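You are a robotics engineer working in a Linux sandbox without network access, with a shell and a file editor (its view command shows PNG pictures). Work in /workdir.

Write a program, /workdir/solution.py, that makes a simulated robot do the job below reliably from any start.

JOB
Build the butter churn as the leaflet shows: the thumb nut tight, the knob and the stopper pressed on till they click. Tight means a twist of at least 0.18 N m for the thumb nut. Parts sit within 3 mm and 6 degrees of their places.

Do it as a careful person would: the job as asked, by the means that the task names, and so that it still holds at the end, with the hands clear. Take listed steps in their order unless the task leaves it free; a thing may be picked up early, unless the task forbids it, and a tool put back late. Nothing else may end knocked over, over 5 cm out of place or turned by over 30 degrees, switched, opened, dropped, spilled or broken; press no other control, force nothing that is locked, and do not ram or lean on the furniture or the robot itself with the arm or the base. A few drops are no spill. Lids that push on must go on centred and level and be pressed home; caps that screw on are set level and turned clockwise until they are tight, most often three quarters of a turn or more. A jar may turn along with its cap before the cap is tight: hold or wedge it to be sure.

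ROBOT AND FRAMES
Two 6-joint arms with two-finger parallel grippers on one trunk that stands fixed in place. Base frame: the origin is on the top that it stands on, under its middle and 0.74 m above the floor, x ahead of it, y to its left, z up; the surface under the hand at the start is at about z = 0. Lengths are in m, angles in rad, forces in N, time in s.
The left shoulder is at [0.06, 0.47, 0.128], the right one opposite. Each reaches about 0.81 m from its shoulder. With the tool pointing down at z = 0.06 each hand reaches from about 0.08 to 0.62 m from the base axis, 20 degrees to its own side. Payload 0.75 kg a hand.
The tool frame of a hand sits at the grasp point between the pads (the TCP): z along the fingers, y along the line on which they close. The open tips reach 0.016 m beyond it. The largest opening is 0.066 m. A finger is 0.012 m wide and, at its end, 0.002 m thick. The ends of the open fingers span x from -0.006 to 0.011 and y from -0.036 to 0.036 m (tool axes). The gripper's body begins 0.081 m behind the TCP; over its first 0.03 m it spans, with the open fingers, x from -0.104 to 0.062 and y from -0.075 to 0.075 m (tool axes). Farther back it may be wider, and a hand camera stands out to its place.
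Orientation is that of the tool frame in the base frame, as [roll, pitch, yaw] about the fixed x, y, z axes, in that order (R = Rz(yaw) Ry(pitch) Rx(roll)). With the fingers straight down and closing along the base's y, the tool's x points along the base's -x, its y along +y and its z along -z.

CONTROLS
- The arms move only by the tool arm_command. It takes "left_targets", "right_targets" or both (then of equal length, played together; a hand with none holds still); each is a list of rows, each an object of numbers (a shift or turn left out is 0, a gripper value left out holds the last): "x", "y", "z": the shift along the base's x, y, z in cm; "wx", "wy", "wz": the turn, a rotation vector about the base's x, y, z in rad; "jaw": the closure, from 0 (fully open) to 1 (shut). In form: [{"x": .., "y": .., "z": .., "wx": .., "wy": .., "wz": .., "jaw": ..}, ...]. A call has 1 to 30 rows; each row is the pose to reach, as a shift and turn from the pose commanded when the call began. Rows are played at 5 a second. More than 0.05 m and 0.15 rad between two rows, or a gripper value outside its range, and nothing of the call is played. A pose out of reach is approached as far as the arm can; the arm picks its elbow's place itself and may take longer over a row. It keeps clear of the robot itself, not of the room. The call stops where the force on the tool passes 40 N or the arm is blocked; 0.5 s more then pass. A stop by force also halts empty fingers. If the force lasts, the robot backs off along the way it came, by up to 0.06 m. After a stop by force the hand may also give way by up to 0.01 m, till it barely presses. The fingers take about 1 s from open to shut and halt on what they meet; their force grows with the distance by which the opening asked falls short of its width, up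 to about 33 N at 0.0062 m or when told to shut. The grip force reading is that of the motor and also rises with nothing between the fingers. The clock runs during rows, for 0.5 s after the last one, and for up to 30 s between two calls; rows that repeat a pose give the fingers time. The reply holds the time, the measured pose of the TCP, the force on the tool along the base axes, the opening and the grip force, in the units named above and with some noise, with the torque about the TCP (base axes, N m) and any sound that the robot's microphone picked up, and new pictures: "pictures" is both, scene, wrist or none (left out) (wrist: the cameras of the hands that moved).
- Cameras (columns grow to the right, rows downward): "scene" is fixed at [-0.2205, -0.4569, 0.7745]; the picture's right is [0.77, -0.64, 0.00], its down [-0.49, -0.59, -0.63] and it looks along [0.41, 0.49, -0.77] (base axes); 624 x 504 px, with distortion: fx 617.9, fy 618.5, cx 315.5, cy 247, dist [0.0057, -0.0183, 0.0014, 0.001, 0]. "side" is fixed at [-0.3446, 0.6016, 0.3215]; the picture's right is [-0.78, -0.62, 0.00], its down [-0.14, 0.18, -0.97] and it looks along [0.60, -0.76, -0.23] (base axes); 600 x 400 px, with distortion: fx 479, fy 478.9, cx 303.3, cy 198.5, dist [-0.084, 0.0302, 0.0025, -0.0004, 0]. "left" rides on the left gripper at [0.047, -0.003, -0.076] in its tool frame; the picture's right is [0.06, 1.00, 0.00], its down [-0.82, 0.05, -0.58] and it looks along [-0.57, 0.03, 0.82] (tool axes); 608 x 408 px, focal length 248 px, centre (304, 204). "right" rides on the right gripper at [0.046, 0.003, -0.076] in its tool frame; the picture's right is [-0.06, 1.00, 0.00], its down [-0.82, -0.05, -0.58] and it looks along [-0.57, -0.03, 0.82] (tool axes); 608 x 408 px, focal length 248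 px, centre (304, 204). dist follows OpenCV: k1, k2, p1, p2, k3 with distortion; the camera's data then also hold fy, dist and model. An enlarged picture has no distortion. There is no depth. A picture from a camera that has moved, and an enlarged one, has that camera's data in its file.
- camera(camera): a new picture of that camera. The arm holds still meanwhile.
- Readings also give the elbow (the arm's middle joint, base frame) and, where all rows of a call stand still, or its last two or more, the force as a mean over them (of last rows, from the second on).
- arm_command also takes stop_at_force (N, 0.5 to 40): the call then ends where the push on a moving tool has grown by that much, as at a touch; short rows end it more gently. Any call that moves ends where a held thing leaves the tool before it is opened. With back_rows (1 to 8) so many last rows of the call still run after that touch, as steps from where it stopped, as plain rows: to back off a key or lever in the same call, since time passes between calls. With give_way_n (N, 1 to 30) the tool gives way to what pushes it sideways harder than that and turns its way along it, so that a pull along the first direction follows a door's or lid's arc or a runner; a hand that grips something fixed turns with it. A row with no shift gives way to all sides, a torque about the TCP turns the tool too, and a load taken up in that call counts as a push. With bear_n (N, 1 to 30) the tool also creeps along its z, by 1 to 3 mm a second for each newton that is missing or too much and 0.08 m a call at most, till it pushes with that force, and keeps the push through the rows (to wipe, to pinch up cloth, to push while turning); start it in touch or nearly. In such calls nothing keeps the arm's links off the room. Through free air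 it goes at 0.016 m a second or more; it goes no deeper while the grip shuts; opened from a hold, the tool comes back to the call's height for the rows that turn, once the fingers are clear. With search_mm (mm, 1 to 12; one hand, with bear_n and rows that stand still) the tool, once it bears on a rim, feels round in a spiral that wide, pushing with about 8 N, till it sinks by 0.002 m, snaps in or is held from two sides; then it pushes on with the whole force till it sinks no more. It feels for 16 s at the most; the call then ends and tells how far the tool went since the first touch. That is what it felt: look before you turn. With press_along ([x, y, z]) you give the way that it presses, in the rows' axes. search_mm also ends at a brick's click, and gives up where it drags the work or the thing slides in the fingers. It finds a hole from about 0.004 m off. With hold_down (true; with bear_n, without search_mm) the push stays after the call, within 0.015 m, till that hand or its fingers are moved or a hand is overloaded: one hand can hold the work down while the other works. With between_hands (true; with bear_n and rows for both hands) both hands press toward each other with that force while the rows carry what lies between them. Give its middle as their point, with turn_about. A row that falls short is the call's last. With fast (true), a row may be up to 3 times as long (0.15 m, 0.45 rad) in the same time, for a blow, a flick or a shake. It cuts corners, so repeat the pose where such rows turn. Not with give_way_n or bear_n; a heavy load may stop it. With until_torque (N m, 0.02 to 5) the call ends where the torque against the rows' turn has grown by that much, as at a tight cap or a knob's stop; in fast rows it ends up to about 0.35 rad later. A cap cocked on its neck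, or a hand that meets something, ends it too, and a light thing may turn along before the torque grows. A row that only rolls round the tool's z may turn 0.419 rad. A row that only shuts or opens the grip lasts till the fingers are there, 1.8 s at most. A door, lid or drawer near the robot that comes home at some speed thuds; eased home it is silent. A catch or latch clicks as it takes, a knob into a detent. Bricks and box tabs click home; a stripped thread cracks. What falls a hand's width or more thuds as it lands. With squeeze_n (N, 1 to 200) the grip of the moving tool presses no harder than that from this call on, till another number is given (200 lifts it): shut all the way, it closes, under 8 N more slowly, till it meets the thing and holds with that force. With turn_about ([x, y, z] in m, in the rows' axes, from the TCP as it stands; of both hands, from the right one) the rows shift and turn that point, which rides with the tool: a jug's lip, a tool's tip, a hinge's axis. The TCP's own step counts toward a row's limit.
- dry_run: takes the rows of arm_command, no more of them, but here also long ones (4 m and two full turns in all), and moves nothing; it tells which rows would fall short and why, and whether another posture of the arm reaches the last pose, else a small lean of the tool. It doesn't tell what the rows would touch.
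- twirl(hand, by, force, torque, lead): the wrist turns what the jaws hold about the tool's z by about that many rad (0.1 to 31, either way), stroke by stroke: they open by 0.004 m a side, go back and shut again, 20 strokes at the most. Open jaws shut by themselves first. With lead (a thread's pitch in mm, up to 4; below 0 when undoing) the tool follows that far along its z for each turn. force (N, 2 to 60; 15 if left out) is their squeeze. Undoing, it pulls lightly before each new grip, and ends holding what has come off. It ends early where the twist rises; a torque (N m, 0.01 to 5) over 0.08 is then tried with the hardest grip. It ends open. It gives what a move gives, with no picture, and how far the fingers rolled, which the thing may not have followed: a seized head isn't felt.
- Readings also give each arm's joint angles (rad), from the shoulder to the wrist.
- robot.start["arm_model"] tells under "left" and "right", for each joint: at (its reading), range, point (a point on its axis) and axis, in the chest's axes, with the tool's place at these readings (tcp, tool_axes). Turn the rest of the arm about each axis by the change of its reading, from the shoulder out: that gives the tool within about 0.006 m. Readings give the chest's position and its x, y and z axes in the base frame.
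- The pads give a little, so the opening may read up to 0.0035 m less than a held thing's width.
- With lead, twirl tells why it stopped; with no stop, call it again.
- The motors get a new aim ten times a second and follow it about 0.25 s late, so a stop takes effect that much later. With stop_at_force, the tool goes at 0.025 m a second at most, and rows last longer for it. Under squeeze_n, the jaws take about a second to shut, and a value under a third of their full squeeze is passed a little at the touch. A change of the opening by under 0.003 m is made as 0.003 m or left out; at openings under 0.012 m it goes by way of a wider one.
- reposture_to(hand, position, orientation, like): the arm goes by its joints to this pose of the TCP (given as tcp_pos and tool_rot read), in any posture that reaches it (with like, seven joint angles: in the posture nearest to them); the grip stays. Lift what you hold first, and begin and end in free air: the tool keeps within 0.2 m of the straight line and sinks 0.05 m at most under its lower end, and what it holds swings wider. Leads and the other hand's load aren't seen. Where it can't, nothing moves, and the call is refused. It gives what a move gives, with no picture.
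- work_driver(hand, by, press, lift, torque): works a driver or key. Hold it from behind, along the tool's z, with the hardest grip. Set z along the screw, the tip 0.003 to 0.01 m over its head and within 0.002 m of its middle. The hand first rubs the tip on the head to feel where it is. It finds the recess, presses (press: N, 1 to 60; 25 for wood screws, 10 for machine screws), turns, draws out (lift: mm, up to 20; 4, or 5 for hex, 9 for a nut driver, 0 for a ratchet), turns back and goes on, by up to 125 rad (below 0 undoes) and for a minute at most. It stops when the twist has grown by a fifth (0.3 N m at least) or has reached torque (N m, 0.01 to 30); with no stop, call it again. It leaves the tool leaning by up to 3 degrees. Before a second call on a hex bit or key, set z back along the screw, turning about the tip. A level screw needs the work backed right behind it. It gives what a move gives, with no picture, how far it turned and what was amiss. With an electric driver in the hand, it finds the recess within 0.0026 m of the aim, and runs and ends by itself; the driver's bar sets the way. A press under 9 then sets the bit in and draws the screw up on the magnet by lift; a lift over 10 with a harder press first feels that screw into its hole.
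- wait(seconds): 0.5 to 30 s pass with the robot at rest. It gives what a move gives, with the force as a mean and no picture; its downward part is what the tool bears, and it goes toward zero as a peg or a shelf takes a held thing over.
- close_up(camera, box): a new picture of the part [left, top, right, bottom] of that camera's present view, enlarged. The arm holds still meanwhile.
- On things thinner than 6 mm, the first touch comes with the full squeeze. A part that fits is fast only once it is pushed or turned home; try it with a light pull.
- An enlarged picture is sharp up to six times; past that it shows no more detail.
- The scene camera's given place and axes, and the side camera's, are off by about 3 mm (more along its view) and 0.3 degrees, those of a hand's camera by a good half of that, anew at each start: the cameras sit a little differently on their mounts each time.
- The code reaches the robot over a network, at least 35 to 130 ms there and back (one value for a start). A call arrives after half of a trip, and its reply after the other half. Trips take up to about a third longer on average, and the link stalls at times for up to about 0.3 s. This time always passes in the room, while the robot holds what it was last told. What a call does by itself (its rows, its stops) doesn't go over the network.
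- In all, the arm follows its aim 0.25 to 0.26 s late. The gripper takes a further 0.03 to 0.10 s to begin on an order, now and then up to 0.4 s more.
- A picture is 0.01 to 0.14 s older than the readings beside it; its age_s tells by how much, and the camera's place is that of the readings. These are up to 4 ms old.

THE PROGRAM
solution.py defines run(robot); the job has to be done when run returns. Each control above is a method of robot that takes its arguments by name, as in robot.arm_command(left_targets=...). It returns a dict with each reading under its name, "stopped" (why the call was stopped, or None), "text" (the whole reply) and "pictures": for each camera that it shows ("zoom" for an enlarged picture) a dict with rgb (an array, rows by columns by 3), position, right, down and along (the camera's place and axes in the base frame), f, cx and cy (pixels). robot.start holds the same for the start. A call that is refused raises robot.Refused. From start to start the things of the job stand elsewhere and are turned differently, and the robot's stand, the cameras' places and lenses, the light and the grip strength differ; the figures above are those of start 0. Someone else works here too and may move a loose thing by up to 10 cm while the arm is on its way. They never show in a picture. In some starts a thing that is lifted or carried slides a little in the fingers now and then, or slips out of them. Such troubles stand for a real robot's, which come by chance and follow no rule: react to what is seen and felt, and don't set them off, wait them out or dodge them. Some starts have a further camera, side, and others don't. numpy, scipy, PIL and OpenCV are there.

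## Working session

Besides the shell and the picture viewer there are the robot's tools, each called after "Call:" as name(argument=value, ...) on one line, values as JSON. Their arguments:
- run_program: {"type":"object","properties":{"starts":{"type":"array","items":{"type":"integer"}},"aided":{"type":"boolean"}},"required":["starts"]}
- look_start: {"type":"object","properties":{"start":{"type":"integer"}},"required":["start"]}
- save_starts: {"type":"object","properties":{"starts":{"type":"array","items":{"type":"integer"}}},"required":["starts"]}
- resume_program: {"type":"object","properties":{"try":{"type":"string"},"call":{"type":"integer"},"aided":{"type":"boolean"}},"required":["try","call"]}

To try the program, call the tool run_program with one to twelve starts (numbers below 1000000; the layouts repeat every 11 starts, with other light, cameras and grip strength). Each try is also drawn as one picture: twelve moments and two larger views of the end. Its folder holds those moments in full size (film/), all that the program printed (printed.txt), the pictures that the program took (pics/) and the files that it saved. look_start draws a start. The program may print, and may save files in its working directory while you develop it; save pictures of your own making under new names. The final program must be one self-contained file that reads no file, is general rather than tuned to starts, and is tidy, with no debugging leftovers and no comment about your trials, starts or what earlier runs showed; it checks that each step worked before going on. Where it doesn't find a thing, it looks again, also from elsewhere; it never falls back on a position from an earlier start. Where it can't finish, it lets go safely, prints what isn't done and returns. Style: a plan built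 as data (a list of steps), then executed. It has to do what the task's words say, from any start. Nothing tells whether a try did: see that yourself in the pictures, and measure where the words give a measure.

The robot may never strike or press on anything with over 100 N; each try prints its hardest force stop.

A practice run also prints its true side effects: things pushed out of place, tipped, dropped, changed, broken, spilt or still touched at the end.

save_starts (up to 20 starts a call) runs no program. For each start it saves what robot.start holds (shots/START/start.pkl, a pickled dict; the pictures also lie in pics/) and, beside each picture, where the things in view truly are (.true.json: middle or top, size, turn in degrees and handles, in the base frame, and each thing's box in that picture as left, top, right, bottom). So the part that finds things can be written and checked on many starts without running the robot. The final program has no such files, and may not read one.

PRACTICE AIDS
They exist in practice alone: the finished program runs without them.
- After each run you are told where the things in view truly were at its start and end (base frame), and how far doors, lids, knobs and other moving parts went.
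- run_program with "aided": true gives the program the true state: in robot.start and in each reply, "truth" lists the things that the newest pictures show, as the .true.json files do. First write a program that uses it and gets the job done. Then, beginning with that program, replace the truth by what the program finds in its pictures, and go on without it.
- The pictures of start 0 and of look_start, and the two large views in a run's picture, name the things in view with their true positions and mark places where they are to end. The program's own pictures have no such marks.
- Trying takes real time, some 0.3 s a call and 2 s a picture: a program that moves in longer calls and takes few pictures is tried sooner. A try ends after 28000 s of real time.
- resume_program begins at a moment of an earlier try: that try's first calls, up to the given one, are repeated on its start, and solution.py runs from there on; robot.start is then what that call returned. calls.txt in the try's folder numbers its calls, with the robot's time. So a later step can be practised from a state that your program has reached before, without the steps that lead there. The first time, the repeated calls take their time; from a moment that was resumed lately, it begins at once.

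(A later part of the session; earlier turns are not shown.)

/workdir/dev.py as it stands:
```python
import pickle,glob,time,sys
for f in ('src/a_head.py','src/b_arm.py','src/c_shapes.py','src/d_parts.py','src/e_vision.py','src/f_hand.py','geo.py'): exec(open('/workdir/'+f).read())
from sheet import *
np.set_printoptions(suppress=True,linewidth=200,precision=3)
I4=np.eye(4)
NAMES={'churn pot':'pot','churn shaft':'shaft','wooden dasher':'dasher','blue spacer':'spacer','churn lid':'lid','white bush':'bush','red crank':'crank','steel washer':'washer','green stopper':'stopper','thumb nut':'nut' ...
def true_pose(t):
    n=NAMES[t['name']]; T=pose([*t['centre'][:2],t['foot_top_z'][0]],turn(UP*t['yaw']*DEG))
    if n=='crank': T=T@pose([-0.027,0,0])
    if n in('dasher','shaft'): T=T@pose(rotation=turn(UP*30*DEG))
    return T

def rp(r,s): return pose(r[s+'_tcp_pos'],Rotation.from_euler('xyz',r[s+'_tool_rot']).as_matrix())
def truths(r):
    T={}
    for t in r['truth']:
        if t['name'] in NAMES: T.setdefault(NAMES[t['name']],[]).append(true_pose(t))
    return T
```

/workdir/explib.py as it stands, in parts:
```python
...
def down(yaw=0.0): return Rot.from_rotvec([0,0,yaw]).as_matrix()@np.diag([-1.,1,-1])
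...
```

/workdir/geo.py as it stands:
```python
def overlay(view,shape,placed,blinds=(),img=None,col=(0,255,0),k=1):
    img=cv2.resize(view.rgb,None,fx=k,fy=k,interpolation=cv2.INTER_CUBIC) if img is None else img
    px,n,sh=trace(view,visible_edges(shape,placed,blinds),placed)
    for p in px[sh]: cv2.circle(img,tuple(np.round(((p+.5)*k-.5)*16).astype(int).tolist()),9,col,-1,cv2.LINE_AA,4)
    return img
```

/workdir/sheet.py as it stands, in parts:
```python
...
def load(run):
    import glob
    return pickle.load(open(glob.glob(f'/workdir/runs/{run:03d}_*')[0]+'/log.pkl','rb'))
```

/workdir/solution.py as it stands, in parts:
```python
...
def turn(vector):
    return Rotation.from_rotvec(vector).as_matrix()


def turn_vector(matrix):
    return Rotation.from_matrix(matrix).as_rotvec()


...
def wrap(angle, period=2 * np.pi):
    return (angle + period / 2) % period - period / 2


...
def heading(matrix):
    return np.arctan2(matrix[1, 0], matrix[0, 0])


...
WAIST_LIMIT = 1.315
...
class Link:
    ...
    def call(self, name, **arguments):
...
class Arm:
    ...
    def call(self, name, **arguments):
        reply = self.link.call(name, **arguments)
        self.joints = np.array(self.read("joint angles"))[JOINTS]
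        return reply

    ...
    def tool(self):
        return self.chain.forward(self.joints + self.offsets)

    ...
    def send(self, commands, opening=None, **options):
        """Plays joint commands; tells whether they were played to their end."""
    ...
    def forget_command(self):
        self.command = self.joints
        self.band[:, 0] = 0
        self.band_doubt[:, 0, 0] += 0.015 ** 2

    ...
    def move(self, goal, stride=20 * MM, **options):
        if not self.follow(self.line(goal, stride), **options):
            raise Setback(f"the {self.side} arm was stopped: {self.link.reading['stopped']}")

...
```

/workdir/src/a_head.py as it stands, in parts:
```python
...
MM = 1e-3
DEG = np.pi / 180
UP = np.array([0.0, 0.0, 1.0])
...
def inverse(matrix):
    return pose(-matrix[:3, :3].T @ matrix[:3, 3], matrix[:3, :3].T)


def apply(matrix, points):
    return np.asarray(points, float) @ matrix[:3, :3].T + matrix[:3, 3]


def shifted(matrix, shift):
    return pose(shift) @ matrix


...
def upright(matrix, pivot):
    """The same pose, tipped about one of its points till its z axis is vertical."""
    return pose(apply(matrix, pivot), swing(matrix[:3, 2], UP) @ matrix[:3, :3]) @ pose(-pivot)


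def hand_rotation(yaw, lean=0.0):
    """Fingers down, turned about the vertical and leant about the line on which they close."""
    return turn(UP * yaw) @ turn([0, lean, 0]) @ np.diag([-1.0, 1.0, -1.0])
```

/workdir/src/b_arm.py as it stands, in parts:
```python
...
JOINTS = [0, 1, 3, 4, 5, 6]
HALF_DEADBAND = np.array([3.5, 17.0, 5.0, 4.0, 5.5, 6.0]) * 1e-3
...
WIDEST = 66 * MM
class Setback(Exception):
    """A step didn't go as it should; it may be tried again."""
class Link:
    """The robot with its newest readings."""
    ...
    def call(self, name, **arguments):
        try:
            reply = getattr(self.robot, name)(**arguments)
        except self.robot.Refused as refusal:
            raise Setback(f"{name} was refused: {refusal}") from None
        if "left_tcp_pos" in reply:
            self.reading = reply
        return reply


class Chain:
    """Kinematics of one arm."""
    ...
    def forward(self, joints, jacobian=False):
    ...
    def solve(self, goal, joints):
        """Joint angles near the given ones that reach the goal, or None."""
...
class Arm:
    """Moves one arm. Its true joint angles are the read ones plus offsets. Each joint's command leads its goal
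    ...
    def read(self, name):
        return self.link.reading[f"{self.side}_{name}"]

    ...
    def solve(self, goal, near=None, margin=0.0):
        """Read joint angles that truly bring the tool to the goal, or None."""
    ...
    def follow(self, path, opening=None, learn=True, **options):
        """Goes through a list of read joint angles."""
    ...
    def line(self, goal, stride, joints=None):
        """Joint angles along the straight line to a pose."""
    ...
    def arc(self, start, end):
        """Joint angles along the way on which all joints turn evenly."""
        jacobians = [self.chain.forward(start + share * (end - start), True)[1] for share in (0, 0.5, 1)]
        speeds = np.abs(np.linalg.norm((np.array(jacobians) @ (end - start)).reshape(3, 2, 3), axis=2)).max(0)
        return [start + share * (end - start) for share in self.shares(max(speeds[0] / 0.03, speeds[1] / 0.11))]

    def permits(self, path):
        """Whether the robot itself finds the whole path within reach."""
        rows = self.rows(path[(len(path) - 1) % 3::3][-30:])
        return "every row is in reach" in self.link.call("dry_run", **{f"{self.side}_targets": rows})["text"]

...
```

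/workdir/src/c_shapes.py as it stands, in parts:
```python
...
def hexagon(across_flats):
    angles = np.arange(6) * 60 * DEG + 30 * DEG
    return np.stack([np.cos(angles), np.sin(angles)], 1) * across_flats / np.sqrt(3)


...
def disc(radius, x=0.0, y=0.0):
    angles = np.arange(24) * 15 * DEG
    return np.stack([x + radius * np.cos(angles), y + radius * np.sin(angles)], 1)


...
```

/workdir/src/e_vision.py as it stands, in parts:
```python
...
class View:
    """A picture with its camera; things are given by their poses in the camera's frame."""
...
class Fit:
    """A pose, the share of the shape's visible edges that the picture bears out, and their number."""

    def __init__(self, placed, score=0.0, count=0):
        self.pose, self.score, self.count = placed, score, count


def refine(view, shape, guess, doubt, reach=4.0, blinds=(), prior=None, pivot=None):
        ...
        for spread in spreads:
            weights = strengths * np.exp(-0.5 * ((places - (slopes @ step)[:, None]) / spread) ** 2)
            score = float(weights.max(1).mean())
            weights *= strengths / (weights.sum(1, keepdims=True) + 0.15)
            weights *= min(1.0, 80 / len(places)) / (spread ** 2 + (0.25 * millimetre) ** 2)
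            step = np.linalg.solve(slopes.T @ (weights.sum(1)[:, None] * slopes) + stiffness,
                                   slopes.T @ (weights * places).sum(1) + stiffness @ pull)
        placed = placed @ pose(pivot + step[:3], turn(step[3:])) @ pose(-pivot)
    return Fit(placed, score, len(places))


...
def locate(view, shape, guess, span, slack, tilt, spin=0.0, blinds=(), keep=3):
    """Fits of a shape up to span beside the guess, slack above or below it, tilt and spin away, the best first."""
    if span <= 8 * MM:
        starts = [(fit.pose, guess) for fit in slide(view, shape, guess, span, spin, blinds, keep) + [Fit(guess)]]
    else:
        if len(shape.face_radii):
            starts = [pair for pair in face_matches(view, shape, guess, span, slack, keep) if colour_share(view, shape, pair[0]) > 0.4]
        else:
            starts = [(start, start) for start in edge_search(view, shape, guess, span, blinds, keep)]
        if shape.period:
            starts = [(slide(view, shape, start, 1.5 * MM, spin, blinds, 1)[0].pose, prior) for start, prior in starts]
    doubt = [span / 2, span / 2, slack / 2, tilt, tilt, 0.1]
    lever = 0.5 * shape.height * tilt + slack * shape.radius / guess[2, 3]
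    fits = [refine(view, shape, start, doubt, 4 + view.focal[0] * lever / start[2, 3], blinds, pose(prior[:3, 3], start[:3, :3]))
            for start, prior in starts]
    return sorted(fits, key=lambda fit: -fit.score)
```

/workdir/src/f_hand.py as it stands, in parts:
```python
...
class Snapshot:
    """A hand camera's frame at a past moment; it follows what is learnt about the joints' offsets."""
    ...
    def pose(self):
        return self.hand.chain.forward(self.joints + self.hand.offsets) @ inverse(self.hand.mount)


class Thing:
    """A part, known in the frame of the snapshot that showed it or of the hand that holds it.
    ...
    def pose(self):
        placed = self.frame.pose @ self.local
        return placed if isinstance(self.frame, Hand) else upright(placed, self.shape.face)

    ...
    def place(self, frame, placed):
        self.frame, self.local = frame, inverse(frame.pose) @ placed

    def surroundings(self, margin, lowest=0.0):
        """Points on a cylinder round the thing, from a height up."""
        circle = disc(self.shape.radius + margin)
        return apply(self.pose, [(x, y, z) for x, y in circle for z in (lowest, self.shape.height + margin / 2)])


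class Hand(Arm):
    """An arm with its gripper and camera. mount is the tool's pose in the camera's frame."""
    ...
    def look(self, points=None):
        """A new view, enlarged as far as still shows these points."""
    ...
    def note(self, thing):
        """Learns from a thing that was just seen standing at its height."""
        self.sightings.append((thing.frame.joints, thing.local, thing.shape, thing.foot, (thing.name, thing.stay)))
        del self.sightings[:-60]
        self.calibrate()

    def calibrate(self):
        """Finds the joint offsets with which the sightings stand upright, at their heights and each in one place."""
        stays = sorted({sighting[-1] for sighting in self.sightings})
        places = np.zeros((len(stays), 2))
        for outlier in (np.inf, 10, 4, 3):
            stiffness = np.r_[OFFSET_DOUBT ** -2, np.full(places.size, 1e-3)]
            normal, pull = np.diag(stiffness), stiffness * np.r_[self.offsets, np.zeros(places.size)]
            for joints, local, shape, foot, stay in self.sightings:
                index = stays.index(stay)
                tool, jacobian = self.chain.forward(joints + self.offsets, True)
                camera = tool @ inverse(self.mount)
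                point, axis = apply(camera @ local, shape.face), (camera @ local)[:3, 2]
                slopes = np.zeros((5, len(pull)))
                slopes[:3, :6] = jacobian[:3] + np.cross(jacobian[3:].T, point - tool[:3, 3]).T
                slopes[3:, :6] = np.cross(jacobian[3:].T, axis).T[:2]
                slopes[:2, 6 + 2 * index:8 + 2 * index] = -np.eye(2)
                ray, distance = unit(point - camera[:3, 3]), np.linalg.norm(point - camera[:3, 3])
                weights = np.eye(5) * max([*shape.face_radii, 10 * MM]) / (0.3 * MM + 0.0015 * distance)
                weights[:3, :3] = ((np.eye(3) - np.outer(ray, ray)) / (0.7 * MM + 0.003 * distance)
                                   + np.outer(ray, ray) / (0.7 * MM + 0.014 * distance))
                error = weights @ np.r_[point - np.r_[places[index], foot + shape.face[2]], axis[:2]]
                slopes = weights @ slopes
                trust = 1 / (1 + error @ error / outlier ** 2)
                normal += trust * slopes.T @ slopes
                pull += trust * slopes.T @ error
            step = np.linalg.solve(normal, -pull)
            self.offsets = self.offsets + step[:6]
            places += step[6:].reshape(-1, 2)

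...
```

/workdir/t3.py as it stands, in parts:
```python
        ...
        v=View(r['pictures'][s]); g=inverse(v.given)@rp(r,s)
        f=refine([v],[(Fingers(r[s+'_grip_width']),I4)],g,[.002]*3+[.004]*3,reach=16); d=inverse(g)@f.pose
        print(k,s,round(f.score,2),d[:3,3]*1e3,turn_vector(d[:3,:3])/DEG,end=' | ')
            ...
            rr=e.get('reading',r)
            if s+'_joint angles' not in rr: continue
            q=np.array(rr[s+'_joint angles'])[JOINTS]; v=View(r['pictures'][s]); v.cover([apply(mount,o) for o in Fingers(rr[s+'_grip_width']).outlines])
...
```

```bash
cd /workdir && python3 - <<'E'
s=open('src/e_vision.py').read()
s=s.replace('''    """A pose, the share of the shape's visible edges that the picture bears out, and their number."""

    def __init__(self, placed, score=0.0, count=0):
        self.pose, self.score, self.count = placed, score, count''','''    """A pose, the share of the shape's edges in view that the picture bears out, their number, and their share of all."""

    def __init__(self, placed, score=0.0, count=0, share=0.0):
        self.pose, self.score, self.count, self.share = placed, score, count, share''')
s=s.replace("return Fit(placed, score, len(places))","return Fit(placed, score, len(places), len(places) / len(edges))")
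open('src/e_vision.py','w').write(s)
s=open('src/f_hand.py').read()
s=s.replace('''                weights = np.eye(5) * max([*shape.face_radii, 10 * MM]) / (0.3 * MM + 0.0015 * distance)
''','''                blur = (0.1 * MM + 0.0007 * distance) / max([*shape.face_radii, 6 * MM])
                weights = np.eye(5) / (2 * blur + 0.2 * DEG)
''').replace("(0.7 * MM + 0.014 * distance)","(0.8 * MM + (blur + 0.003) * distance)")
open('src/f_hand.py','w').write(s)
E
cat > src/g_plan.py <<'E'


# ---------------------------------------------------------------- the plan (lengths in mm, angles in degrees)

@dataclass(frozen=True)
class Grip:
    """How a part is taken: the height of the fingertips over its foot, its width there, the leans of the hand
    in order of choice, and the hand's yaws from the part's heading if they matter."""
    tips: float
    width: float
    leans: tuple = (15, 20, 10, 25, 5, 0, -10)
    yaws: tuple = ()
    squeeze: float = 20
    pad: float = 2.5


@dataclass(frozen=True)
class Step:
    """A part goes to its seat in the frame of another. Heights count from the seat: under entry the part is
    round or in the other one, at each gate a close fit begins, at release it is let go."""
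    part: str
    hand: str
    grip: Grip
    onto: str
    seat: tuple
    entry: float
    gates: tuple
    release: float = 1.0
    keyed: bool = False
    guide: str = ""
    heading: float = None
    finish: str = ""


SIXTHS = tuple(range(0, 360, 60))
DASHER = Grip(15.5, 26.2, yaws=tuple(yaw + 30 for yaw in SIXTHS))
PLAN = [
    Step("shaft", "right", Grip(100, 12, (0, 5, 10), tuple(yaw + 30 for yaw in SIXTHS)), "pot", (0, 0, 18), 98, (18,)),
    Step("lower dasher", "left", DASHER, "shaft", (0, 0, 22), 132, (103,), 35, keyed=True),
    Step("spacer", "right", Grip(4, 24), "shaft", (0, 0, 46), 108, (79,), 22),
    Step("upper dasher", "left", DASHER, "shaft", (0, 0, 60), 94, (65,), 3, keyed=True),
    Step("lid", "left", Grip(19.5, 34, (20, 25, 15, 10)), "pot", (0, 0, 107), 65, (8.6,), guide="shaft", heading=-45),
    Step("bush", "right", Grip(13, 30), "shaft", (0, 0, 105), 49, (20, 12)),
    Step("stopper", "left", Grip(14, 24, squeeze=33), "lid", (34.6, 0, 7), 10, (10,), finish="press"),
    Step("crank", "right", Grip(3, 22, (15, 22, 28, 10), (0, 10, 20, -10, -20)), "shaft", (0, 0, 125), 29, (11,), keyed=True),
    Step("washer", "right", Grip(-2, 22), "shaft", (0, 0, 137), 17, (17,), 7),
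    Step("nut", "right", Grip(5.5, 28.8, (0,), pad=0.5), "shaft", (0, 0, 140), 14, (14,), finish="screw"),
    Step("knob", "right", Grip(14, 23, squeeze=33), "crank", (57.5, 0, 10), 13.5, (13.5,), finish="press"),
]

# The heights at which the parts stand at first; the plainest to see come first.
FEET = {"lid": 4, "lower dasher": 4, "upper dasher": 4, "stopper": 4, "nut": 4, "crank": 4, "bush": 4, "spacer": 4,
        "knob": 4, "shaft": 4, "washer": 14, "pot": 0}

# Where a hand looks from, as x and the distance to its own side.
TRAY_LOOKOUTS = [(150, 240), (250, 280), (190, 150), (200, 360), (280, 130), (270, 380)]
POT_LOOKOUTS = [(200, 50), (230, 130), (230, -40), (290, 40), (170, 170)]
LOOKOUT_HEIGHT = 225
REST = (200, 300, 240)
E
cat > src/h_bench.py <<'E'


# ---------------------------------------------------------------- finding things and moving among them

LEAST_SCORE = {"shaft": 0.3, "washer": 0.42}
CLEARANCE = 15 * MM


def fence_gap(balls):
    """How far the balls stay from the slanted space at the back, where the leaflet stands."""
    x, y, z, radius = np.moveaxis(balls, -1, 0)
    return np.max([(0.33 + 0.5 * z - x) / np.hypot(1, 0.5), np.abs(y + 0.05) - 0.26, z - 0.27], 0) - radius


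def thing_gap(balls, thing):
    foot = thing.pose[:3, 3]
    radial = np.linalg.norm(balls[..., :2] - foot[:2], axis=-1) - thing.shape.radius
    above = balls[..., 2] - foot[2] - thing.shape.height
    return np.where((radial > 0) & (above > 0), np.hypot(radial, above), np.maximum(radial, above)) - balls[..., 3]


class Bench:
    """The hands, the things, and the stack of those that are built together."""

    def __init__(self, robot):
        self.link = Link(robot)
        self.hands = {side: Hand(self.link, side) for side in ("left", "right")}
        self.things = {name: Thing(name, foot * MM) for name, foot in FEET.items()}
        self.stack = [self.things["pot"]]
        self.holders = []

    def other(self, hand):
        return self.hands["left" if hand.side == "right" else "right"]

    def standing(self):
        return [thing for thing in self.things.values() if isinstance(thing.frame, Snapshot)]

    def gaps(self, hand, path, spared=(), opening=None):
        """For each obstacle, how far the hand stays from it at each point of a path."""
        balls = np.array([hand.balls(joints, opening) for joints in path])
        theirs = self.other(hand).balls()
        between = np.linalg.norm(balls[..., None, :3] - theirs[:, :3], axis=-1) - balls[..., None, 3] - theirs[:, 3]
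        gaps = [fence_gap(balls), between.min(-1), balls[..., 2] - balls[..., 3] + 10 * MM]
        return np.array(gaps + [thing_gap(balls, thing) for thing in self.standing() if thing not in spared]).min(-1)

    def route(self, hand, goal, opening):
        """The lowest clear way to a pose: straight up, across, and straight down."""
        origin = hand.pose
        for level in (0, 0.08, 0.14, 0.2, 0.24, 0.28, 0.32):
            rise, drop = max(level - origin[2, 3], 0), max(level - goal[2, 3], 0)
            over = hand.solve(shifted(goal, UP * drop))
            if over is None or level and not rise + drop:
                continue
            try:
                path = hand.line(shifted(origin, UP * rise), 30 * MM) if rise else [hand.joints]
                path += hand.arc(path[-1], over) + (hand.line(goal, 25 * MM, over) if drop else [])
            except Setback:
                continue
            gaps = self.gaps(hand, [hand.joints] + path, opening=max(opening or 0, hand.opening))
            if (gaps.min(1) > np.minimum(CLEARANCE, gaps[:, [0, -1]].min(1)) - 3 * MM).all() and hand.permits(path):
                return path
        raise Setback(f"the {hand.side} hand has no clear way to {np.round(goal[:3, 3], 3)}")

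    def travel(self, hand, goal, opening=None):
        if not hand.follow(self.route(hand, goal, opening), opening):
            raise Setback(f"the {hand.side} arm was stopped on its way: {self.link.reading['stopped']}")

    def stand_at(self, hand, x, side, z):
        position = np.array([x, side if hand.side == "left" else -side, z]) * MM
        if hand.held:
            position[2] += hand.held.local[2, 3]
        self.travel(hand, pose(position, hand_rotation(0, 12 * DEG)), None if hand.held else WIDEST)

    def rest(self, hand):
        if np.linalg.norm(np.abs(hand.pose[:3, 3]) - np.array(REST) * MM) > 30 * MM:
            self.stand_at(hand, *REST)

    def blinds(self, view, thing):
        """What may hide a thing in a view."""
        camera = inverse(view.frame.pose)
        others = [other for other in self.stack if other.frame and (thing in self.stack or other.name == "pot")]
        return [(other.shape, camera @ other.pose) for other in others + [view.frame.hand.held] if other and other is not thing]

    def match(self, view, thing, guess, span, slack, tilt, spin):
        """The best fit of a thing near a guess in the base frame."""
        blinds = [] if thing is view.frame.hand.held else self.blinds(view, thing)
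        fits = locate(view, thing.shape, inverse(view.frame.pose) @ guess, span, slack, tilt, spin, blinds)
        return max(fits, key=lambda fit: fit.score * fit.count / (fit.count + 15), default=Fit(guess))

    @staticmethod
    def holds_up(thing, fit):
        return fit.score > LEAST_SCORE.get(thing.name, 0.45) and fit.count > 25

    def see(self, view, thing, span, slack, tilt=1.5 * DEG, spin=0.0):
        """Finds a thing again near where it was; tells whether it is there."""
        fit = self.match(view, thing, thing.pose, span, slack, tilt, spin)
        if self.holds_up(thing, fit):
            thing.place(thing.frame if isinstance(thing.frame, Hand) else view.frame, view.frame.pose @ fit.pose)
        return self.holds_up(thing, fit)

    def sight(self, hand, thing, span, spin=0.0):
        """Looks anew at a standing thing and learns from it; tells whether it is there."""
        before = thing.centre
        view = hand.look(thing.surroundings(span, max(thing.shape.face[2] - 40 * MM, 0)))
        if not self.see(view, thing, span, 10 * MM, 3 * DEG, spin):
            return False
        if span > 8 * MM and not self.see(view, thing, 2 * MM, 8 * MM, 3 * DEG, min(spin, 8 * DEG)):
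            return False
        thing.stay += np.linalg.norm((thing.centre - before)[:2]) > 25 * MM
        hand.note(thing)
        return True

    def is_free(self, thing, placed):
        """Whether no other known thing stands at this place."""
        places = self.holders + [other.pose[:3, 3] for other in self.standing() if other is not thing and other not in self.stack[1:]]
        return all(np.linalg.norm((placed[:3, 3] - place)[:2]) > 20 * MM for place in places)

    def pick_out(self, hand, overview, thing):
        """Looks closer at the likeliest places of a thing in a wide view; tells whether it is at one of them."""
        camera = overview.frame.pose
        middle = pose([*(hand.pose[:2, 3] + [0.02, 0]), thing.foot], np.eye(3) if thing.local is None else thing.pose[:3, :3])
        fits = locate(overview, thing.shape, inverse(camera) @ middle, 0.16, 6 * MM, 2 * DEG, np.pi, self.blinds(overview, thing), 6)
        tried, best = [], None
        for fit in sorted(fits, key=lambda fit: -fit.score * fit.share):
            placed = upright(camera @ fit.pose, thing.shape.face)
            if fit.score < 0.22 or fit.share < 0.4 or not self.is_free(thing, placed) or len(tried) == 3:
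                continue
            if any(np.linalg.norm(placed[:3, 3] - place) < 10 * MM for place in tried):
                continue
            tried.append(placed[:3, 3])
            trial = Thing(thing.name, thing.foot)
            trial.place(overview.frame, placed)
            view = hand.look(trial.surroundings(8 * MM))
            closer = self.match(view, thing, placed, 4 * MM, 16 * MM, 3 * DEG, np.pi if thing.shape.radius < 20 * MM else 8 * DEG)
            if self.holds_up(thing, closer) and (best is None or closer.score > best[0].score):
                best = closer, view.frame
                if closer.score > LEAST_SCORE.get(thing.name, 0.45) + 0.2:
                    break
        if best:
            self.shift_with(thing, best[1], best[1].pose @ best[0].pose)
            thing.stay += 1
            hand.note(thing)
        return best is not None

    def shift_with(self, thing, frame, placed):
        """Sets a thing's pose; if it is in the stack, the whole stack goes along."""
        if thing in self.stack and thing.frame:
            shift = apply(placed, thing.shape.face) - thing.centre
            for member in self.stack:
                member.place(frame, shifted(member.pose, shift))
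        thing.place(frame, placed)

    def search(self, hand, things, lookouts):
        """Goes from one lookout to the next till all these things are found."""
        self.rest(self.other(hand))
        for lookout in lookouts:
            try:
                self.stand_at(hand, *lookout, LOOKOUT_HEIGHT)
            except Setback:
                continue
            overview = hand.look()
            things = [thing for thing in things if not self.pick_out(hand, overview, thing)]
            if not things:
                return
        raise Setback("not found: " + ", ".join(thing.name for thing in things))

    def survey(self, hand):
        """Finds the loose parts that are this hand's to build in."""
        names = [step.part for step in PLAN if step.hand == hand.side]
        loose = [thing for thing in self.things.values() if thing.name in names and thing not in self.stack]
        for thing in loose:
            thing.frame = thing.local = None
        self.search(hand, loose, TRAY_LOOKOUTS)
E
python3 - <<'E'
exec(open('/workdir/dev.py').read())
print(hexagon(12).round(2)); print(hand_rotation(0).round(2))
import json
for s in range(0,20,3):
    d=json.load(open(f'/workdir/shots/{s}/pics/000_scene.true.json')); print({t['name'][-5:]:t['foot_top_z'][0] for t in d})
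E
```

```text
[[ 6.    3.46]
 [ 0.    6.93]
 [-6.    3.46]
 [-6.   -3.46]
 [-0.   -6.93]
 [ 6.   -3.46]]
[[-1.  0.  0.]
 [ 0.  1.  0.]
 [ 0.  0. -1.]]Traceback (most recent call last):
  File "<stdin>", line 5, in <module>
TypeError: string indices must be integers, not 'str'
```

```bash
cd /workdir && python3 - <<'E'
s=open('src/e_vision.py').read()
s=s.replace("doubt = [span / 2, span / 2, slack / 2, tilt, tilt, 0.1]","doubt = [span / 2, span / 2, slack / 2, tilt, tilt, np.clip(spin / 2, 0.005, 0.1)]")
open('src/e_vision.py','w').write(s)
s=open('src/h_bench.py').read()
a=s.index('    def see(');b=s.index('    def is_free')
s=s[:a]+'''    def see(self, view, thing, span, slack, tilt, spin=0.0, alone=False):
        """Finds a thing again near where it was; tells whether it is there."""
        fit = self.match(view, thing, thing.pose, span, slack, tilt, spin)
        if not self.holds_up(thing, fit):
            return False
        if alone or thing is view.frame.hand.held:
            thing.place(view.frame if alone else thing.frame, view.frame.pose @ fit.pose)
        else:
            self.shift_with(thing, view.frame, view.frame.pose @ fit.pose)
        return True

    def sight(self, hand, thing, span, spin=0.0):
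        """Looks anew at a standing thing and learns from it; tells whether it is there."""
        before = thing.centre
        view = hand.look(thing.surroundings(min(span, 15 * MM), max(thing.shape.face[2] - 70 * MM, 0)))
        if not self.see(view, thing, span, 8 * MM, 2 * DEG, spin):
            return False
        self.see(view, thing, 2 * MM, 8 * MM, 3 * DEG, min(spin, 6 * DEG))
        thing.stay += np.linalg.norm((thing.centre - before)[:2]) > 25 * MM
        hand.note(thing)
        return True

'''+s[b:]
open('src/h_bench.py','w').write(s)
s=open('src/g_plan.py').read()
a=s.index('@dataclass(frozen=True)\nclass Step');b=s.index('# The heights at which')
s=s[:a]+'''@dataclass(frozen=True)
class Step:
    """A part goes to its seat in the frame of another. Heights count from the seat: at each gate a close fit
    begins, at release the part is let go. The hand first stands aside to see its guide."""
    part: str
    hand: str
    grip: Grip
    onto: str
    seat: tuple
    gates: tuple
    release: float = 1.0
    aside: float = 25.0
    keyed: bool = False
    guide: str = ""
    heading: float = None
    finish: str = ""


ACROSS_FLATS = tuple(range(30, 360, 60))
DASHER = Grip(15.5, 26.2, yaws=ACROSS_FLATS)
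PLAN = [
    Step("shaft", "right", Grip(100, 12, (0, 5, 10), ACROSS_FLATS), "pot", (0, 0, 18), (18,), aside=0),
    Step("lower dasher", "left", DASHER, "shaft", (0, 0, 22), (103,), release=35, aside=45, keyed=True),
    Step("spacer", "right", Grip(4, 24), "shaft", (0, 0, 46), (79,), release=22),
    Step("upper dasher", "left", DASHER, "shaft", (0, 0, 60), (65,), release=3, aside=45, keyed=True),
    Step("lid", "left", Grip(19.5, 34, (20, 25, 15, 10)), "pot", (0, 0, 107), (8.6,), aside=0, guide="shaft", heading=-45),
    Step("bush", "right", Grip(13, 30), "shaft", (0, 0, 105), (20, 12)),
    Step("stopper", "left", Grip(14, 24, squeeze=33), "lid", (34.6, 0, 7), (10,), finish="press"),
    Step("crank", "right", Grip(3, 22, (15, 22, 28, 10), (0, 10, 20, -10, -20)), "shaft", (0, 0, 125), (11,), keyed=True),
    Step("washer", "right", Grip(-2, 22), "shaft", (0, 0, 137), (17,), release=7),
    Step("nut", "right", Grip(5.5, 28.8, (0,), pad=0.5), "shaft", (0, 0, 140), (14,), aside=10, finish="screw"),
    Step("knob", "right", Grip(14, 23, squeeze=33), "crank", (57.5, 0, 10), (13.5,), finish="press"),
]

'''+s[b:]
open('src/g_plan.py','w').write(s)
E
cat > src/i_build.py <<'E'


# ---------------------------------------------------------------- taking parts and building them in

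TIP_REACH = 16 * MM


def yaw_of(tool):
    return np.arctan2(-tool[0, 1], tool[1, 1])


class Task:
    """One step of the plan as it is carried out."""

    def __init__(self, bench, step):
        self.bench, self.step, self.grip = bench, step, step.grip
        self.hand, self.thing = bench.hands[step.hand], bench.things[step.part]
        self.onto, self.guide = bench.things[step.onto], bench.things[step.guide or step.onto]
        self.opening = (self.grip.width + 16) * MM
        self.yaw = self.lean = self.angle = 0.0

    def choose(self, options, spared, opening=None):
        """The cheapest choice of (cost, choice, poses) whose poses the hand reaches, clear of all but the spared."""
        hand, ranked = self.hand, []
        for cost, choice, goals in options:
            path = [hand.solve(goal, margin=0.02) for goal in goals]
            if all(joints is not None for joints in path):
                gap = self.bench.gaps(hand, path, spared, opening).min()
                waist = WAIST_LIMIT - max(joints[0] for joints in path)
                if gap > -8 * MM:
                    ranked.append((cost + max(12 - gap / MM, 0) / 3 + max(0.07 - waist, 0) * 30, choice, goals))
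        for _, choice, goals in sorted(ranked, key=lambda option: option[0])[:12]:
            try:
                path = self.bench.route(hand, goals[0], opening)
                if hand.permits(path + hand.line(goals[-1], 20 * MM, path[-1])):
                    return choice
            except Setback:
                continue
        raise Setback(f"no pose of the {hand.side} hand suits the {self.thing.name}")

    def align(self, aim, point, watch, tolerance, tries=3):
        """Moves, looks and corrects till a point of the tool is in line with where the aim has it."""
        hand = self.hand
        for _ in range(tries):
            goal = aim()
            if np.linalg.norm(turn_vector(goal[:3, :3] @ hand.pose[:3, :3].T)) < 1.2 * DEG:
                goal = shifted(hand.pose, apply(goal, point()) - apply(hand.pose, point()))
            hand.move(goal, 12 * MM)
            watch()
            error = apply(aim(), point()) - apply(hand.pose, point())
            if np.linalg.norm(error[:2]) < tolerance and abs(error[2]) < 1.5 * MM:
                return

    # ------------------------------------------------------------ taking

    def grasp(self, lift, yaw, lean):
        placed = self.thing.pose
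        rotation = hand_rotation(yaw + (heading(placed) if self.grip.yaws else 0), lean)
        tips = apply(placed, UP * (self.grip.tips * MM + lift))
        return pose(tips - rotation @ [self.grip.pad * MM, 0, TIP_REACH], rotation)

    def hover_over_part(self, lift):
        """Brings the open hand over the part, wherever it now is."""
        bench, hand, thing = self.bench, self.hand, self.thing
        for _ in range(5):
            if thing.frame is None:
                bench.survey(hand)
            options = []
            for rank, lean in enumerate(np.array(self.grip.leans) * DEG):
                for yaw in np.array(self.grip.yaws or range(-120, 121, 20)) * DEG:
                    goals = [self.grasp(height, yaw, lean) for height in (lift, 0)]
                    options.append((0.5 * rank + abs(yaw_of(goals[0])), (yaw, lean), goals))
            self.yaw, self.lean = self.choose(options, [thing], self.opening)
            bench.travel(hand, self.grasp(lift, self.yaw, self.lean), self.opening)
            expected = thing.centre
            if not bench.sight(hand, thing, 20 * MM, np.pi if thing.shape.radius < 20 * MM else 20 * DEG):
                thing.frame = None
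            elif np.linalg.norm(thing.centre - expected) < 25 * MM:
                return
        raise Setback(f"the {thing.name} isn't where it is looked for")

    def watch_part(self):
        view = self.hand.look(self.thing.surroundings(8 * MM, max(self.thing.shape.face[2] - 70 * MM, 0)))
        if not self.bench.see(view, self.thing, 5 * MM, 3 * MM, 1.5 * DEG, 6 * DEG):
            raise Setback(f"the {self.thing.name} is no longer under the hand")

    def take(self):
        bench, hand, thing, grip = self.bench, self.hand, self.thing, self.grip
        over = thing.shape.height - grip.tips * MM + 5 * MM
        self.hover_over_part(over + 25 * MM)
        for lift, tolerance in ((over, 2.5 * MM), (0, 0.9 * MM)):
            self.align(lambda: self.grasp(lift, self.yaw, self.lean), lambda: UP * TIP_REACH, self.watch_part, tolerance)
        stood = thing.pose
        hand.grip(0, grip.squeeze)
        if not -5 * MM < hand.opening - grip.width * MM < 2.5 * MM:
            raise Setback(f"the fingers missed the {thing.name}")
        hand.held = thing
        thing.place(hand, stood)
        thing.local = shifted(thing.local, [0, -apply(thing.local, UP * grip.tips * MM)[1], 0])
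        if thing.name == "shaft":
            bench.holders.append(stood[:3, 3])
        hand.move(shifted(hand.pose, UP * 40 * MM), 10 * MM)
        self.watch_held(hand.look(thing.surroundings(6 * MM)))

    def watch_held(self, view):
        """Finds how the part sits in the fingers."""
        for span, slack, tilt in ((1.5 * MM, 1.5 * MM, 0.7 * DEG), (6 * MM, 8 * MM, 6 * DEG)):
            if self.bench.see(view, self.thing, span, slack, tilt, 4 * tilt):
                return
        raise Setback(f"the {self.thing.name} isn't seen in the fingers")

    # ------------------------------------------------------------ building in

    def seat(self, height=0.0, angle=None):
        """The part's pose at a height over its seat."""
        angle = (self.angle if angle is None else angle) + (heading(self.onto.pose) if self.step.keyed else 0)
        return pose(apply(self.onto.pose, np.array(self.step.seat) * MM + UP * height), turn(UP * angle))

    def carry(self, height, angle=None):
        return self.seat(height, angle) @ inverse(self.thing.local)

    def offset(self):
        """Where the part's foot is, counted from its seat."""
        return self.thing.pose[:3, 3] - self.seat()[:3, 3]

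    def over_stack(self):
        return max(member.foot + member.shape.height for member in self.bench.stack) - self.onto.foot - self.step.seat[2] * MM

    def stand_off(self, angle=None):
        goal = self.carry(self.over_stack() + 22 * MM, angle)
        return shifted(goal, turn(UP * yaw_of(goal))[:, 0] * self.step.aside * MM)

    def choose_angle(self):
        step, options = self.step, []
        for angle in np.arange(0, 360, 60 if step.keyed else 15) * DEG:
            goals = [self.stand_off(angle), self.carry(self.over_stack(), angle), self.carry(step.release * MM, angle)]
            cost = abs(yaw_of(goals[0])) if step.heading is None else abs(wrap(angle - step.heading * DEG))
            options.append((cost, angle, goals))
        spared = [member for member in self.bench.stack
                  if np.linalg.norm((member.centre - self.seat()[:3, 3])[:2]) < member.shape.radius]
        self.angle = self.choose(options, spared)

    def inspect_stack(self):
        """Looks at the pot or its lid, then closer at the guide; tells whether they are where they were."""
        bench, hand, guide = self.bench, self.hand, self.guide
        base = bench.things["lid" if bench.things["lid"] in bench.stack else "pot"]
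        if self.thing.name != "lid" and not bench.sight(hand, base, 25 * MM, 15 * DEG):
            return False
        if guide is base:
            return True
        view = hand.look(guide.surroundings(14 * MM, max(guide.shape.height - 55 * MM, 0)))
        if self.thing.name == "lid":
            return bench.see(view, guide, 8 * MM, 2 * MM, 0.7 * DEG, 10 * DEG)
        guide.place(view.frame, shifted(guide.pose, base.pose[:3, 3] + UP * (guide.foot - base.foot) - guide.pose[:3, 3]))
        return bench.see(view, guide, 5 * MM, 1.5 * MM, 0.7 * DEG, np.pi, alone=True)

    def hover_over_stack(self):
        bench, hand = self.bench, self.hand
        for _ in range(4):
            self.choose_angle()
            bench.travel(hand, self.stand_off())
            expected = self.seat()
            if not self.inspect_stack():
                bench.search(hand, [bench.things["lid" if bench.things["lid"] in bench.stack else "pot"]], POT_LOOKOUTS)
            elif np.linalg.norm(self.seat()[:3, 3] - expected[:3, 3]) < 25 * MM:
                self.choose_angle()
                return
        raise Setback("the churn isn't where it is looked for")

    def watch_both(self):
        """Sees the held part and its guide in one view."""
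        thing, guide = self.thing, self.guide
        circle = disc(np.clip(thing.shape.radius + 8 * MM, 20 * MM, 30 * MM))
        points = apply(thing.pose, [(x, y, z) for x, y in circle for z in (-20 * MM, min(thing.shape.height, 35 * MM))])
        if len(guide.shape.face_radii):
            points = np.vstack([points, guide.centre + np.c_[disc(guide.shape.face_radii[0]), np.zeros(24)]])
        view = self.hand.look(points)
        self.watch_held(view)
        if not self.bench.see(view, guide, 3.5 * MM, 1 * MM, 0.5 * DEG, 4 * DEG):
            print(f"the {guide.name} is hidden")

    def line_up(self, height, tolerance, tries):
        self.align(lambda: self.carry(height), lambda: self.thing.local[:3, 3], self.watch_both, tolerance, tries)

    def lower(self, height, stride, **options):
        """Takes the part straight down."""
        self.hand.move(shifted(self.hand.pose, UP * height - self.offset()), stride, **options)

    def pass_gate(self, gate):
        for _ in range(4):
            self.line_up(gate + 2.5 * MM, 0.45 * MM, 4)
            self.lower(gate - 5 * MM, 2.5 * MM, learn=False)
            self.watch_both()
            if self.offset()[2] < gate - 2.5 * MM:
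                return
        raise Setback(f"the {self.thing.name} doesn't go in")

    def let_go(self):
        bench, hand, thing = self.bench, self.hand, self.thing
        withdrawn = self.stand_off()
        hand.grip((self.grip.width + 10) * MM)
        hand.held = None
        thing.foot = self.onto.foot + self.step.seat[2] * MM
        thing.place(Snapshot(hand), self.seat())
        thing.stay += 1
        bench.stack.append(thing)
        hand.move(shifted(hand.pose, UP * (withdrawn[2, 3] - hand.pose[2, 3])), 12 * MM, learn=False)

    def press(self):
        hand = self.hand
        self.lower(0, 3 * MM, learn=False)
        print("PRESS", self.offset() / MM, hand.link.reading["text"][:200])
        hand.send([hand.command] * 10, bear_n=20, press_along=[0, 0, -1])
        print("PRESS", self.offset() / MM, hand.link.reading["text"][:400])

    def screw(self):
        hand = self.hand
        self.line_up(self.step.gates[0] * MM + 2.5 * MM, 0.45 * MM, 4)
        self.lower(self.step.gates[0] * MM - 3 * MM, 2.5 * MM, learn=False)
        for _ in range(3):
            reply = hand.call("twirl", hand=hand.side, by=12.0, force=15, torque=0.25, lead=1.5)
            hand.forget_command()
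            print("TWIRL", self.offset() / MM, reply["text"][:600])
            hand.look(self.guide.surroundings(60 * MM, 120 * MM))

    def build_in(self):
        step = self.step
        self.hover_over_stack()
        self.line_up(self.over_stack() + 6 * MM, 1.2 * MM, 3)
        if step.finish == "screw":
            self.screw()
        else:
            for gate in step.gates:
                self.pass_gate(gate * MM)
            if step.finish == "press":
                self.press()
            else:
                self.lower(step.release * MM, 8 * MM, learn=False)
        self.let_go()

    def check(self):
        """Sees that the part sits on its seat."""
        bench, thing = self.bench, self.thing
        view = self.hand.look(thing.surroundings(10 * MM, max(thing.shape.face[2] - 70 * MM, 0)))
        if not bench.see(view, thing, 5 * MM, 6 * MM, 2 * DEG, 10 * DEG, alone=True):
            print(f"the {thing.name} isn't seen on its seat")
        print("CHECK", thing.name, np.round(self.offset() / MM, 1))

    def perform(self):
        self.bench.rest(self.bench.other(self.hand))
        self.take()
        self.build_in()
        self.check()


def run(robot):
    bench = Bench(robot)
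    try:
        left, right = bench.hands["left"], bench.hands["right"]
        bench.survey(left)
        bench.survey(right)
        bench.search(right, [bench.things["pot"]], POT_LOOKOUTS)
        for step in PLAN:
            Task(bench, step).perform()
    except Setback as setback:
        print("not done:", setback)
E
cat > devtail.py <<'E'


# ======== development tail
import pickle, time, traceback
LOG, FITS, NOW = [], [], {"n": 0, "truth": {}, "pic": None, "step": ""}
NAMES = {'churn pot': 'pot', 'churn shaft': 'shaft', 'wooden dasher': 'dasher', 'blue spacer': 'spacer', 'churn lid': 'lid', 'white bush': 'bush',
         'red crank': 'crank', 'steel washer': 'washer', 'green stopper': 'stopper', 'thumb nut': 'nut', 'black knob': 'knob'}
_call, _match, _look, _run, _perform, _align, _lower = Link.call, Bench.match, Hand.look, run, Task.perform, Task.align, Task.lower
def _logged(s, name, **kw):
    NOW["n"] += 1
    r = _call(s, name, **kw)
    if "truth" in r and r.get("pictures"):
        NOW["truth"] = {}
        for t in r["truth"]:
            if t["name"] in NAMES: NOW["truth"].setdefault(NAMES[t["name"]], []).append(t)
    LOG.append(dict(n=NOW["n"], name=name, kw=kw, step=NOW["step"], r={k: v for k, v in r.items() if k != "pictures"}))
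    if r.get("stopped"): print(f"   #{NOW['n']} STOPPED", r["stopped"])
    if "sound" in r: print(f"   #{NOW['n']} SOUND", r["sound"])
    return r
Link.call = _logged
def _looked(s, points=None):
    v = _look(s, points); v.n = NOW["n"]; return v
Hand.look = _looked
def _matched(s, view, thing, guess, span, slack, tilt, spin):
    f = _match(s, view, thing, guess, span, slack, tilt, spin); h = view.frame.hand; cam = view.frame.pose; held = thing is h.held
    W = cam @ f.pose; d = (apply(W, thing.shape.face) - apply(guess, thing.shape.face)) / MM
    tr = NOW["truth"].get(thing.name.split()[-1], []); e = ""
    if tr and f.count:
        mid = apply(W, [0.027 * (thing.name == "crank"), 0, thing.shape.height / 2]); t = min(tr, key=lambda t: np.linalg.norm(mid - t["centre"]))
        e = f" err {np.round((mid - t['centre']) / MM).astype(int)} tilt {t['tilt']}/{np.arccos(min(W[2, 2], 1)) / DEG:.1f}"
        if thing.shape.period: e += f" yaw {wrap(heading(W) - (t['yaw'] + 30 * (thing.shape.period < 2)) * DEG, thing.shape.period) / DEG:.0f}"
    print(f"     #{view.n} {'held ' if held else ''}{thing.name} s{span / MM:.0f} {f.score:.2f}/{f.count}{'' if s.holds_up(thing, f) else ' NO'} d {np.round(d, 1) if f.count else ''}{e}")
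    FITS.append(dict(n=view.n, name=thing.name, side=h.side, held=held, guess=inverse(cam) @ guess, pose=f.pose, score=f.score, count=f.count, cam=cam,
                     args=(span, slack, tilt, spin), mount=h.mount, opening=h.opening, step=NOW["step"], joints=view.frame.joints, truth=tr,
                     blinds=[] if held else [(k, p) for sh, p in s.blinds(view, thing) for k in SHAPES if SHAPES[k] is sh]))
    return f
Bench.match = _matched
def _aligned(s, aim, point, watch, tolerance, tries=3):
    def w():
        watch(); e = apply(aim(), point()) - apply(s.hand.pose, point())
        print(f"   align tol {tolerance / MM:.1f} left {np.round(e / MM, 1)} rot {np.round(turn_vector(aim()[:3, :3] @ s.hand.pose[:3, :3].T) / DEG, 1)}")
    return _align(s, aim, point, w, tolerance, tries)
Task.align = _aligned
def _lowered(s, height, stride, **o):
    _lower(s, height, stride, **o)
    print(f"   lower to {height / MM:.1f} -> {np.round(s.offset() / MM, 1)} F {s.hand.read('contact_force')}")
Task.lower = _lowered
def _performed(s):
    NOW["step"] = s.thing.name
    print(f"== {s.thing.name} #{NOW['n']} t {s.bench.link.reading['clock']} offsets {np.round(s.hand.offsets / DEG, 1)}")
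    _perform(s)
    print(f"   grasp yaw {s.yaw / DEG:.0f} lean {s.lean / DEG:.0f} place yaw {yaw_of(s.hand.pose) / DEG:.0f}")
Task.perform = _performed
def run(robot):
    np.set_printoptions(suppress=True)
    try: _run(robot)
    except Exception: traceback.print_exc(file=__import__("sys").stdout)
    finally: pickle.dump(dict(log=LOG, fits=FITS), open("log.pkl", "wb"))
E
cat > mk.sh <<'E'
#!/bin/bash
cd /workdir; cat src/*.py > solution.py; if [ "$1" != final ]; then cat devtail.py >> solution.py; echo "$1" >> solution.py; fi; python3 -c "exec(open('solution.py').read())" && wc -l solution.py
E
chmod +x mk.sh; ./mk.sh "PLAN = PLAN[:2]"; python3 -m pyflakes solution.py 2>&1 | head
```

```text
1390 solution.py
python3.13: No module named pyflakes
```

```bash
cd /workdir && cat > mock.py <<'E'
import sys,glob,pickle,json,time,traceback
for f in sorted(glob.glob('src/*.py')): exec(compile(open(f).read(),f,'exec'))
np.set_printoptions(suppress=True,linewidth=200,precision=3)
NAMES={'churn pot':'pot','churn shaft':'shaft','wooden dasher':'dasher','blue spacer':'spacer','churn lid':'lid','white bush':'bush','red crank':'crank','steel washer':'washer','green stopper':'stopper','thumb nut':'nut','black knob':'knob'}
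def true_pose(t):
    n=NAMES[t['name']]; T=pose([*t['centre'][:2],t['foot_top_z'][0]],turn(UP*t['yaw']*DEG))
    if n=='crank': T=T@pose([-0.027,0,0])
    if n in('dasher','shaft'): T=T@pose(rotation=turn(UP*30*DEG))
    return T
class Mock:
    class Refused(Exception): pass
    def __init__(s,st):
        s.start=pickle.load(open(f'shots/{st}/start.pkl','rb')); s.r=dict(s.start); s.W=[]; s.held={}; s.n=0
        for f in glob.glob(f'shots/{st}/pics/*.true.json'):
            d=json.load(open(f))
            for t in (d if isinstance(d,list) else d['things']):
                if t['name'] in NAMES and not any(np.allclose(true_pose(t),w[1],atol=.003) for w in s.W): s.W.append([NAMES[t['name']],true_pose(t)])
        s.ch={k:Chain(s.start,k) for k in('left','right')}; s.q={k:np.array(s.start[k+'_joint angles'])[JOINTS] for k in s.ch}
        s.m={k:inverse(s.ch[k].forward(s.q[k]))@View(s.start['pictures'][k]).given for k in s.ch}
    def reply(s): return dict(s.r,stopped=None,text='click',pictures={})
    def arm_command(s,left_targets=None,right_targets=None,**kw):
        s.n+=1
        for k,rows in(('left',left_targets),('right',right_targets)):
            if not rows: continue
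            assert len(rows)<=30; O=s.ch[k].forward(s.q[k]); P=O
            for r in rows:
                T=pose(O[:3,3]+np.array([r['x'],r['y'],r['z']])/100,turn([r['wx'],r['wy'],r['wz']])@O[:3,:3])
                if np.linalg.norm(T[:3,3]-P[:3,3])>.05 or np.linalg.norm(turn_vector(T[:3,:3]@P[:3,:3].T))>.15: raise s.Refused('long row')
                P=T; s.q[k]=s.ch[k].solve(T,s.q[k]); s.r['clock']+=.2
                if k in s.held: s.held[k][0][1]=T@s.held[k][1]
            if 'jaw' in r:
                if r['jaw']==1:
                    w=min(s.W,key=lambda w:np.linalg.norm(apply(w[1],SHAPES[w[0]].face)-T[:3,3]))
                    g=[p.grip for p in PLAN if p.part.endswith(w[0])]
                    if g and np.linalg.norm(w[1][:2,3]-T[:2,3])<.02: s.held[k]=(w,inverse(T)@w[1]); s.r[k+'_grip_width']=g[0].width*MM
                    else: s.r[k+'_grip_width']=0.0
                else:
                    s.r[k+'_grip_width']=(1-r['jaw'])*WIDEST
                    if k in s.held:
                        w=s.held.pop(k)[0]; st=TASK.step; w[1]=TASK.seat()
            s.r[k+'_tcp_pos']=T[:3,3]; s.r[k+'_tool_rot']=Rotation.from_matrix(T[:3,:3]).as_euler('xyz'); s.r[k+'_joint angles']=np.insert(s.q[k],2,0)
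        s.r['clock']+=.5; return s.reply()
    def dry_run(s,**kw): return dict(text='every row is in reach')
    def twirl(s,**kw): return s.reply()
    def wait(s,**kw): return s.reply()
    def camera(s,camera,box=None):
        s.pics+=1; C=s.ch[camera].forward(s.q[camera])@s.m[camera]
        if box: assert 0<=box[0]<box[2]<=608 and 0<=box[1]<box[3]<=408,box
        p=dict(s.start['pictures'][camera],position=C[:3,3],right=C[:3,0],down=C[:3,1],along=C[:3,2]); p['rgb']=p['rgb'][::8,::8]
        return dict(pictures={camera:p,'zoom':p},text='')
    close_up=camera; pics=0
def locate(view,shape,guess,span,*a,**k):
    cam=view.frame.pose; out=[Fit(inverse(cam)@T,.8,200,1) for n,T in M.W if SHAPES[n] is shape]
    out=[f for f in out if np.linalg.norm(apply(f.pose,shape.face)-apply(guess,shape.face))<span*1.4+.004]
    return out
HALF_DEADBAND*=1e-3
Arm.learn_band=lambda *a:None
_p=Task.perform
def perf(s):
    global TASK; TASK=s; _p(s); print(f'{s.thing.name[:7]} {yaw_of(s.grasp(0,s.yaw,s.lean))/DEG if not s.grip.yaws else s.yaw/DEG:.0f}/{s.lean/DEG:.0f}>{yaw_of(s.hand.pose)/DEG:.0f}',end=' | ')
Task.perform=perf
_print=print
def print(*a,**k):
    if not str(a[0])[:5] in('CHECK','PRESS','TWIRL'): _print(*a,**k)
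for st in map(int,sys.argv[1:]):
    M=Mock(st); t0=time.time(); print(st,len(M.W),end=': ')
    run(M); print(f"clock {M.r['clock']:.0f} pics {M.pics} cpu {time.time()-t0:.0f}")
E
python3 mock.py 0 1 2 2>&1 | tail -30
```

```text
0 12: shaft 90/0>0 | lower d 90/15>60 | spacer -60/15>1 | upper d 90/15>60 | lid -0/20>47 | bush -0/15>1 | stopper 20/15>37 | crank 20/28>-10 | washer -0/15>1 | nut -40/0>6 | knob -0/15>0 | clock 274 pics 126 cpu 8
1 12: shaft 30/0>-0 | lower d 90/15>60 | spacer -60/15>-2 | upper d 30/15>60 | lid -0/20>41 | bush -0/15>-2 | not done: no pose of the left hand suits the stopper
clock 172 pics 79 cpu 5
2 12: shaft 30/0>0 | lower d 90/15>60 | spacer -60/15>-0 | upper d 90/15>60 | lid -0/20>50 | bush -0/15>-0 | not done: the left arm can't reach [ 0.23  -0.06   0.223]
clock 182 pics 83 cpu 6
```

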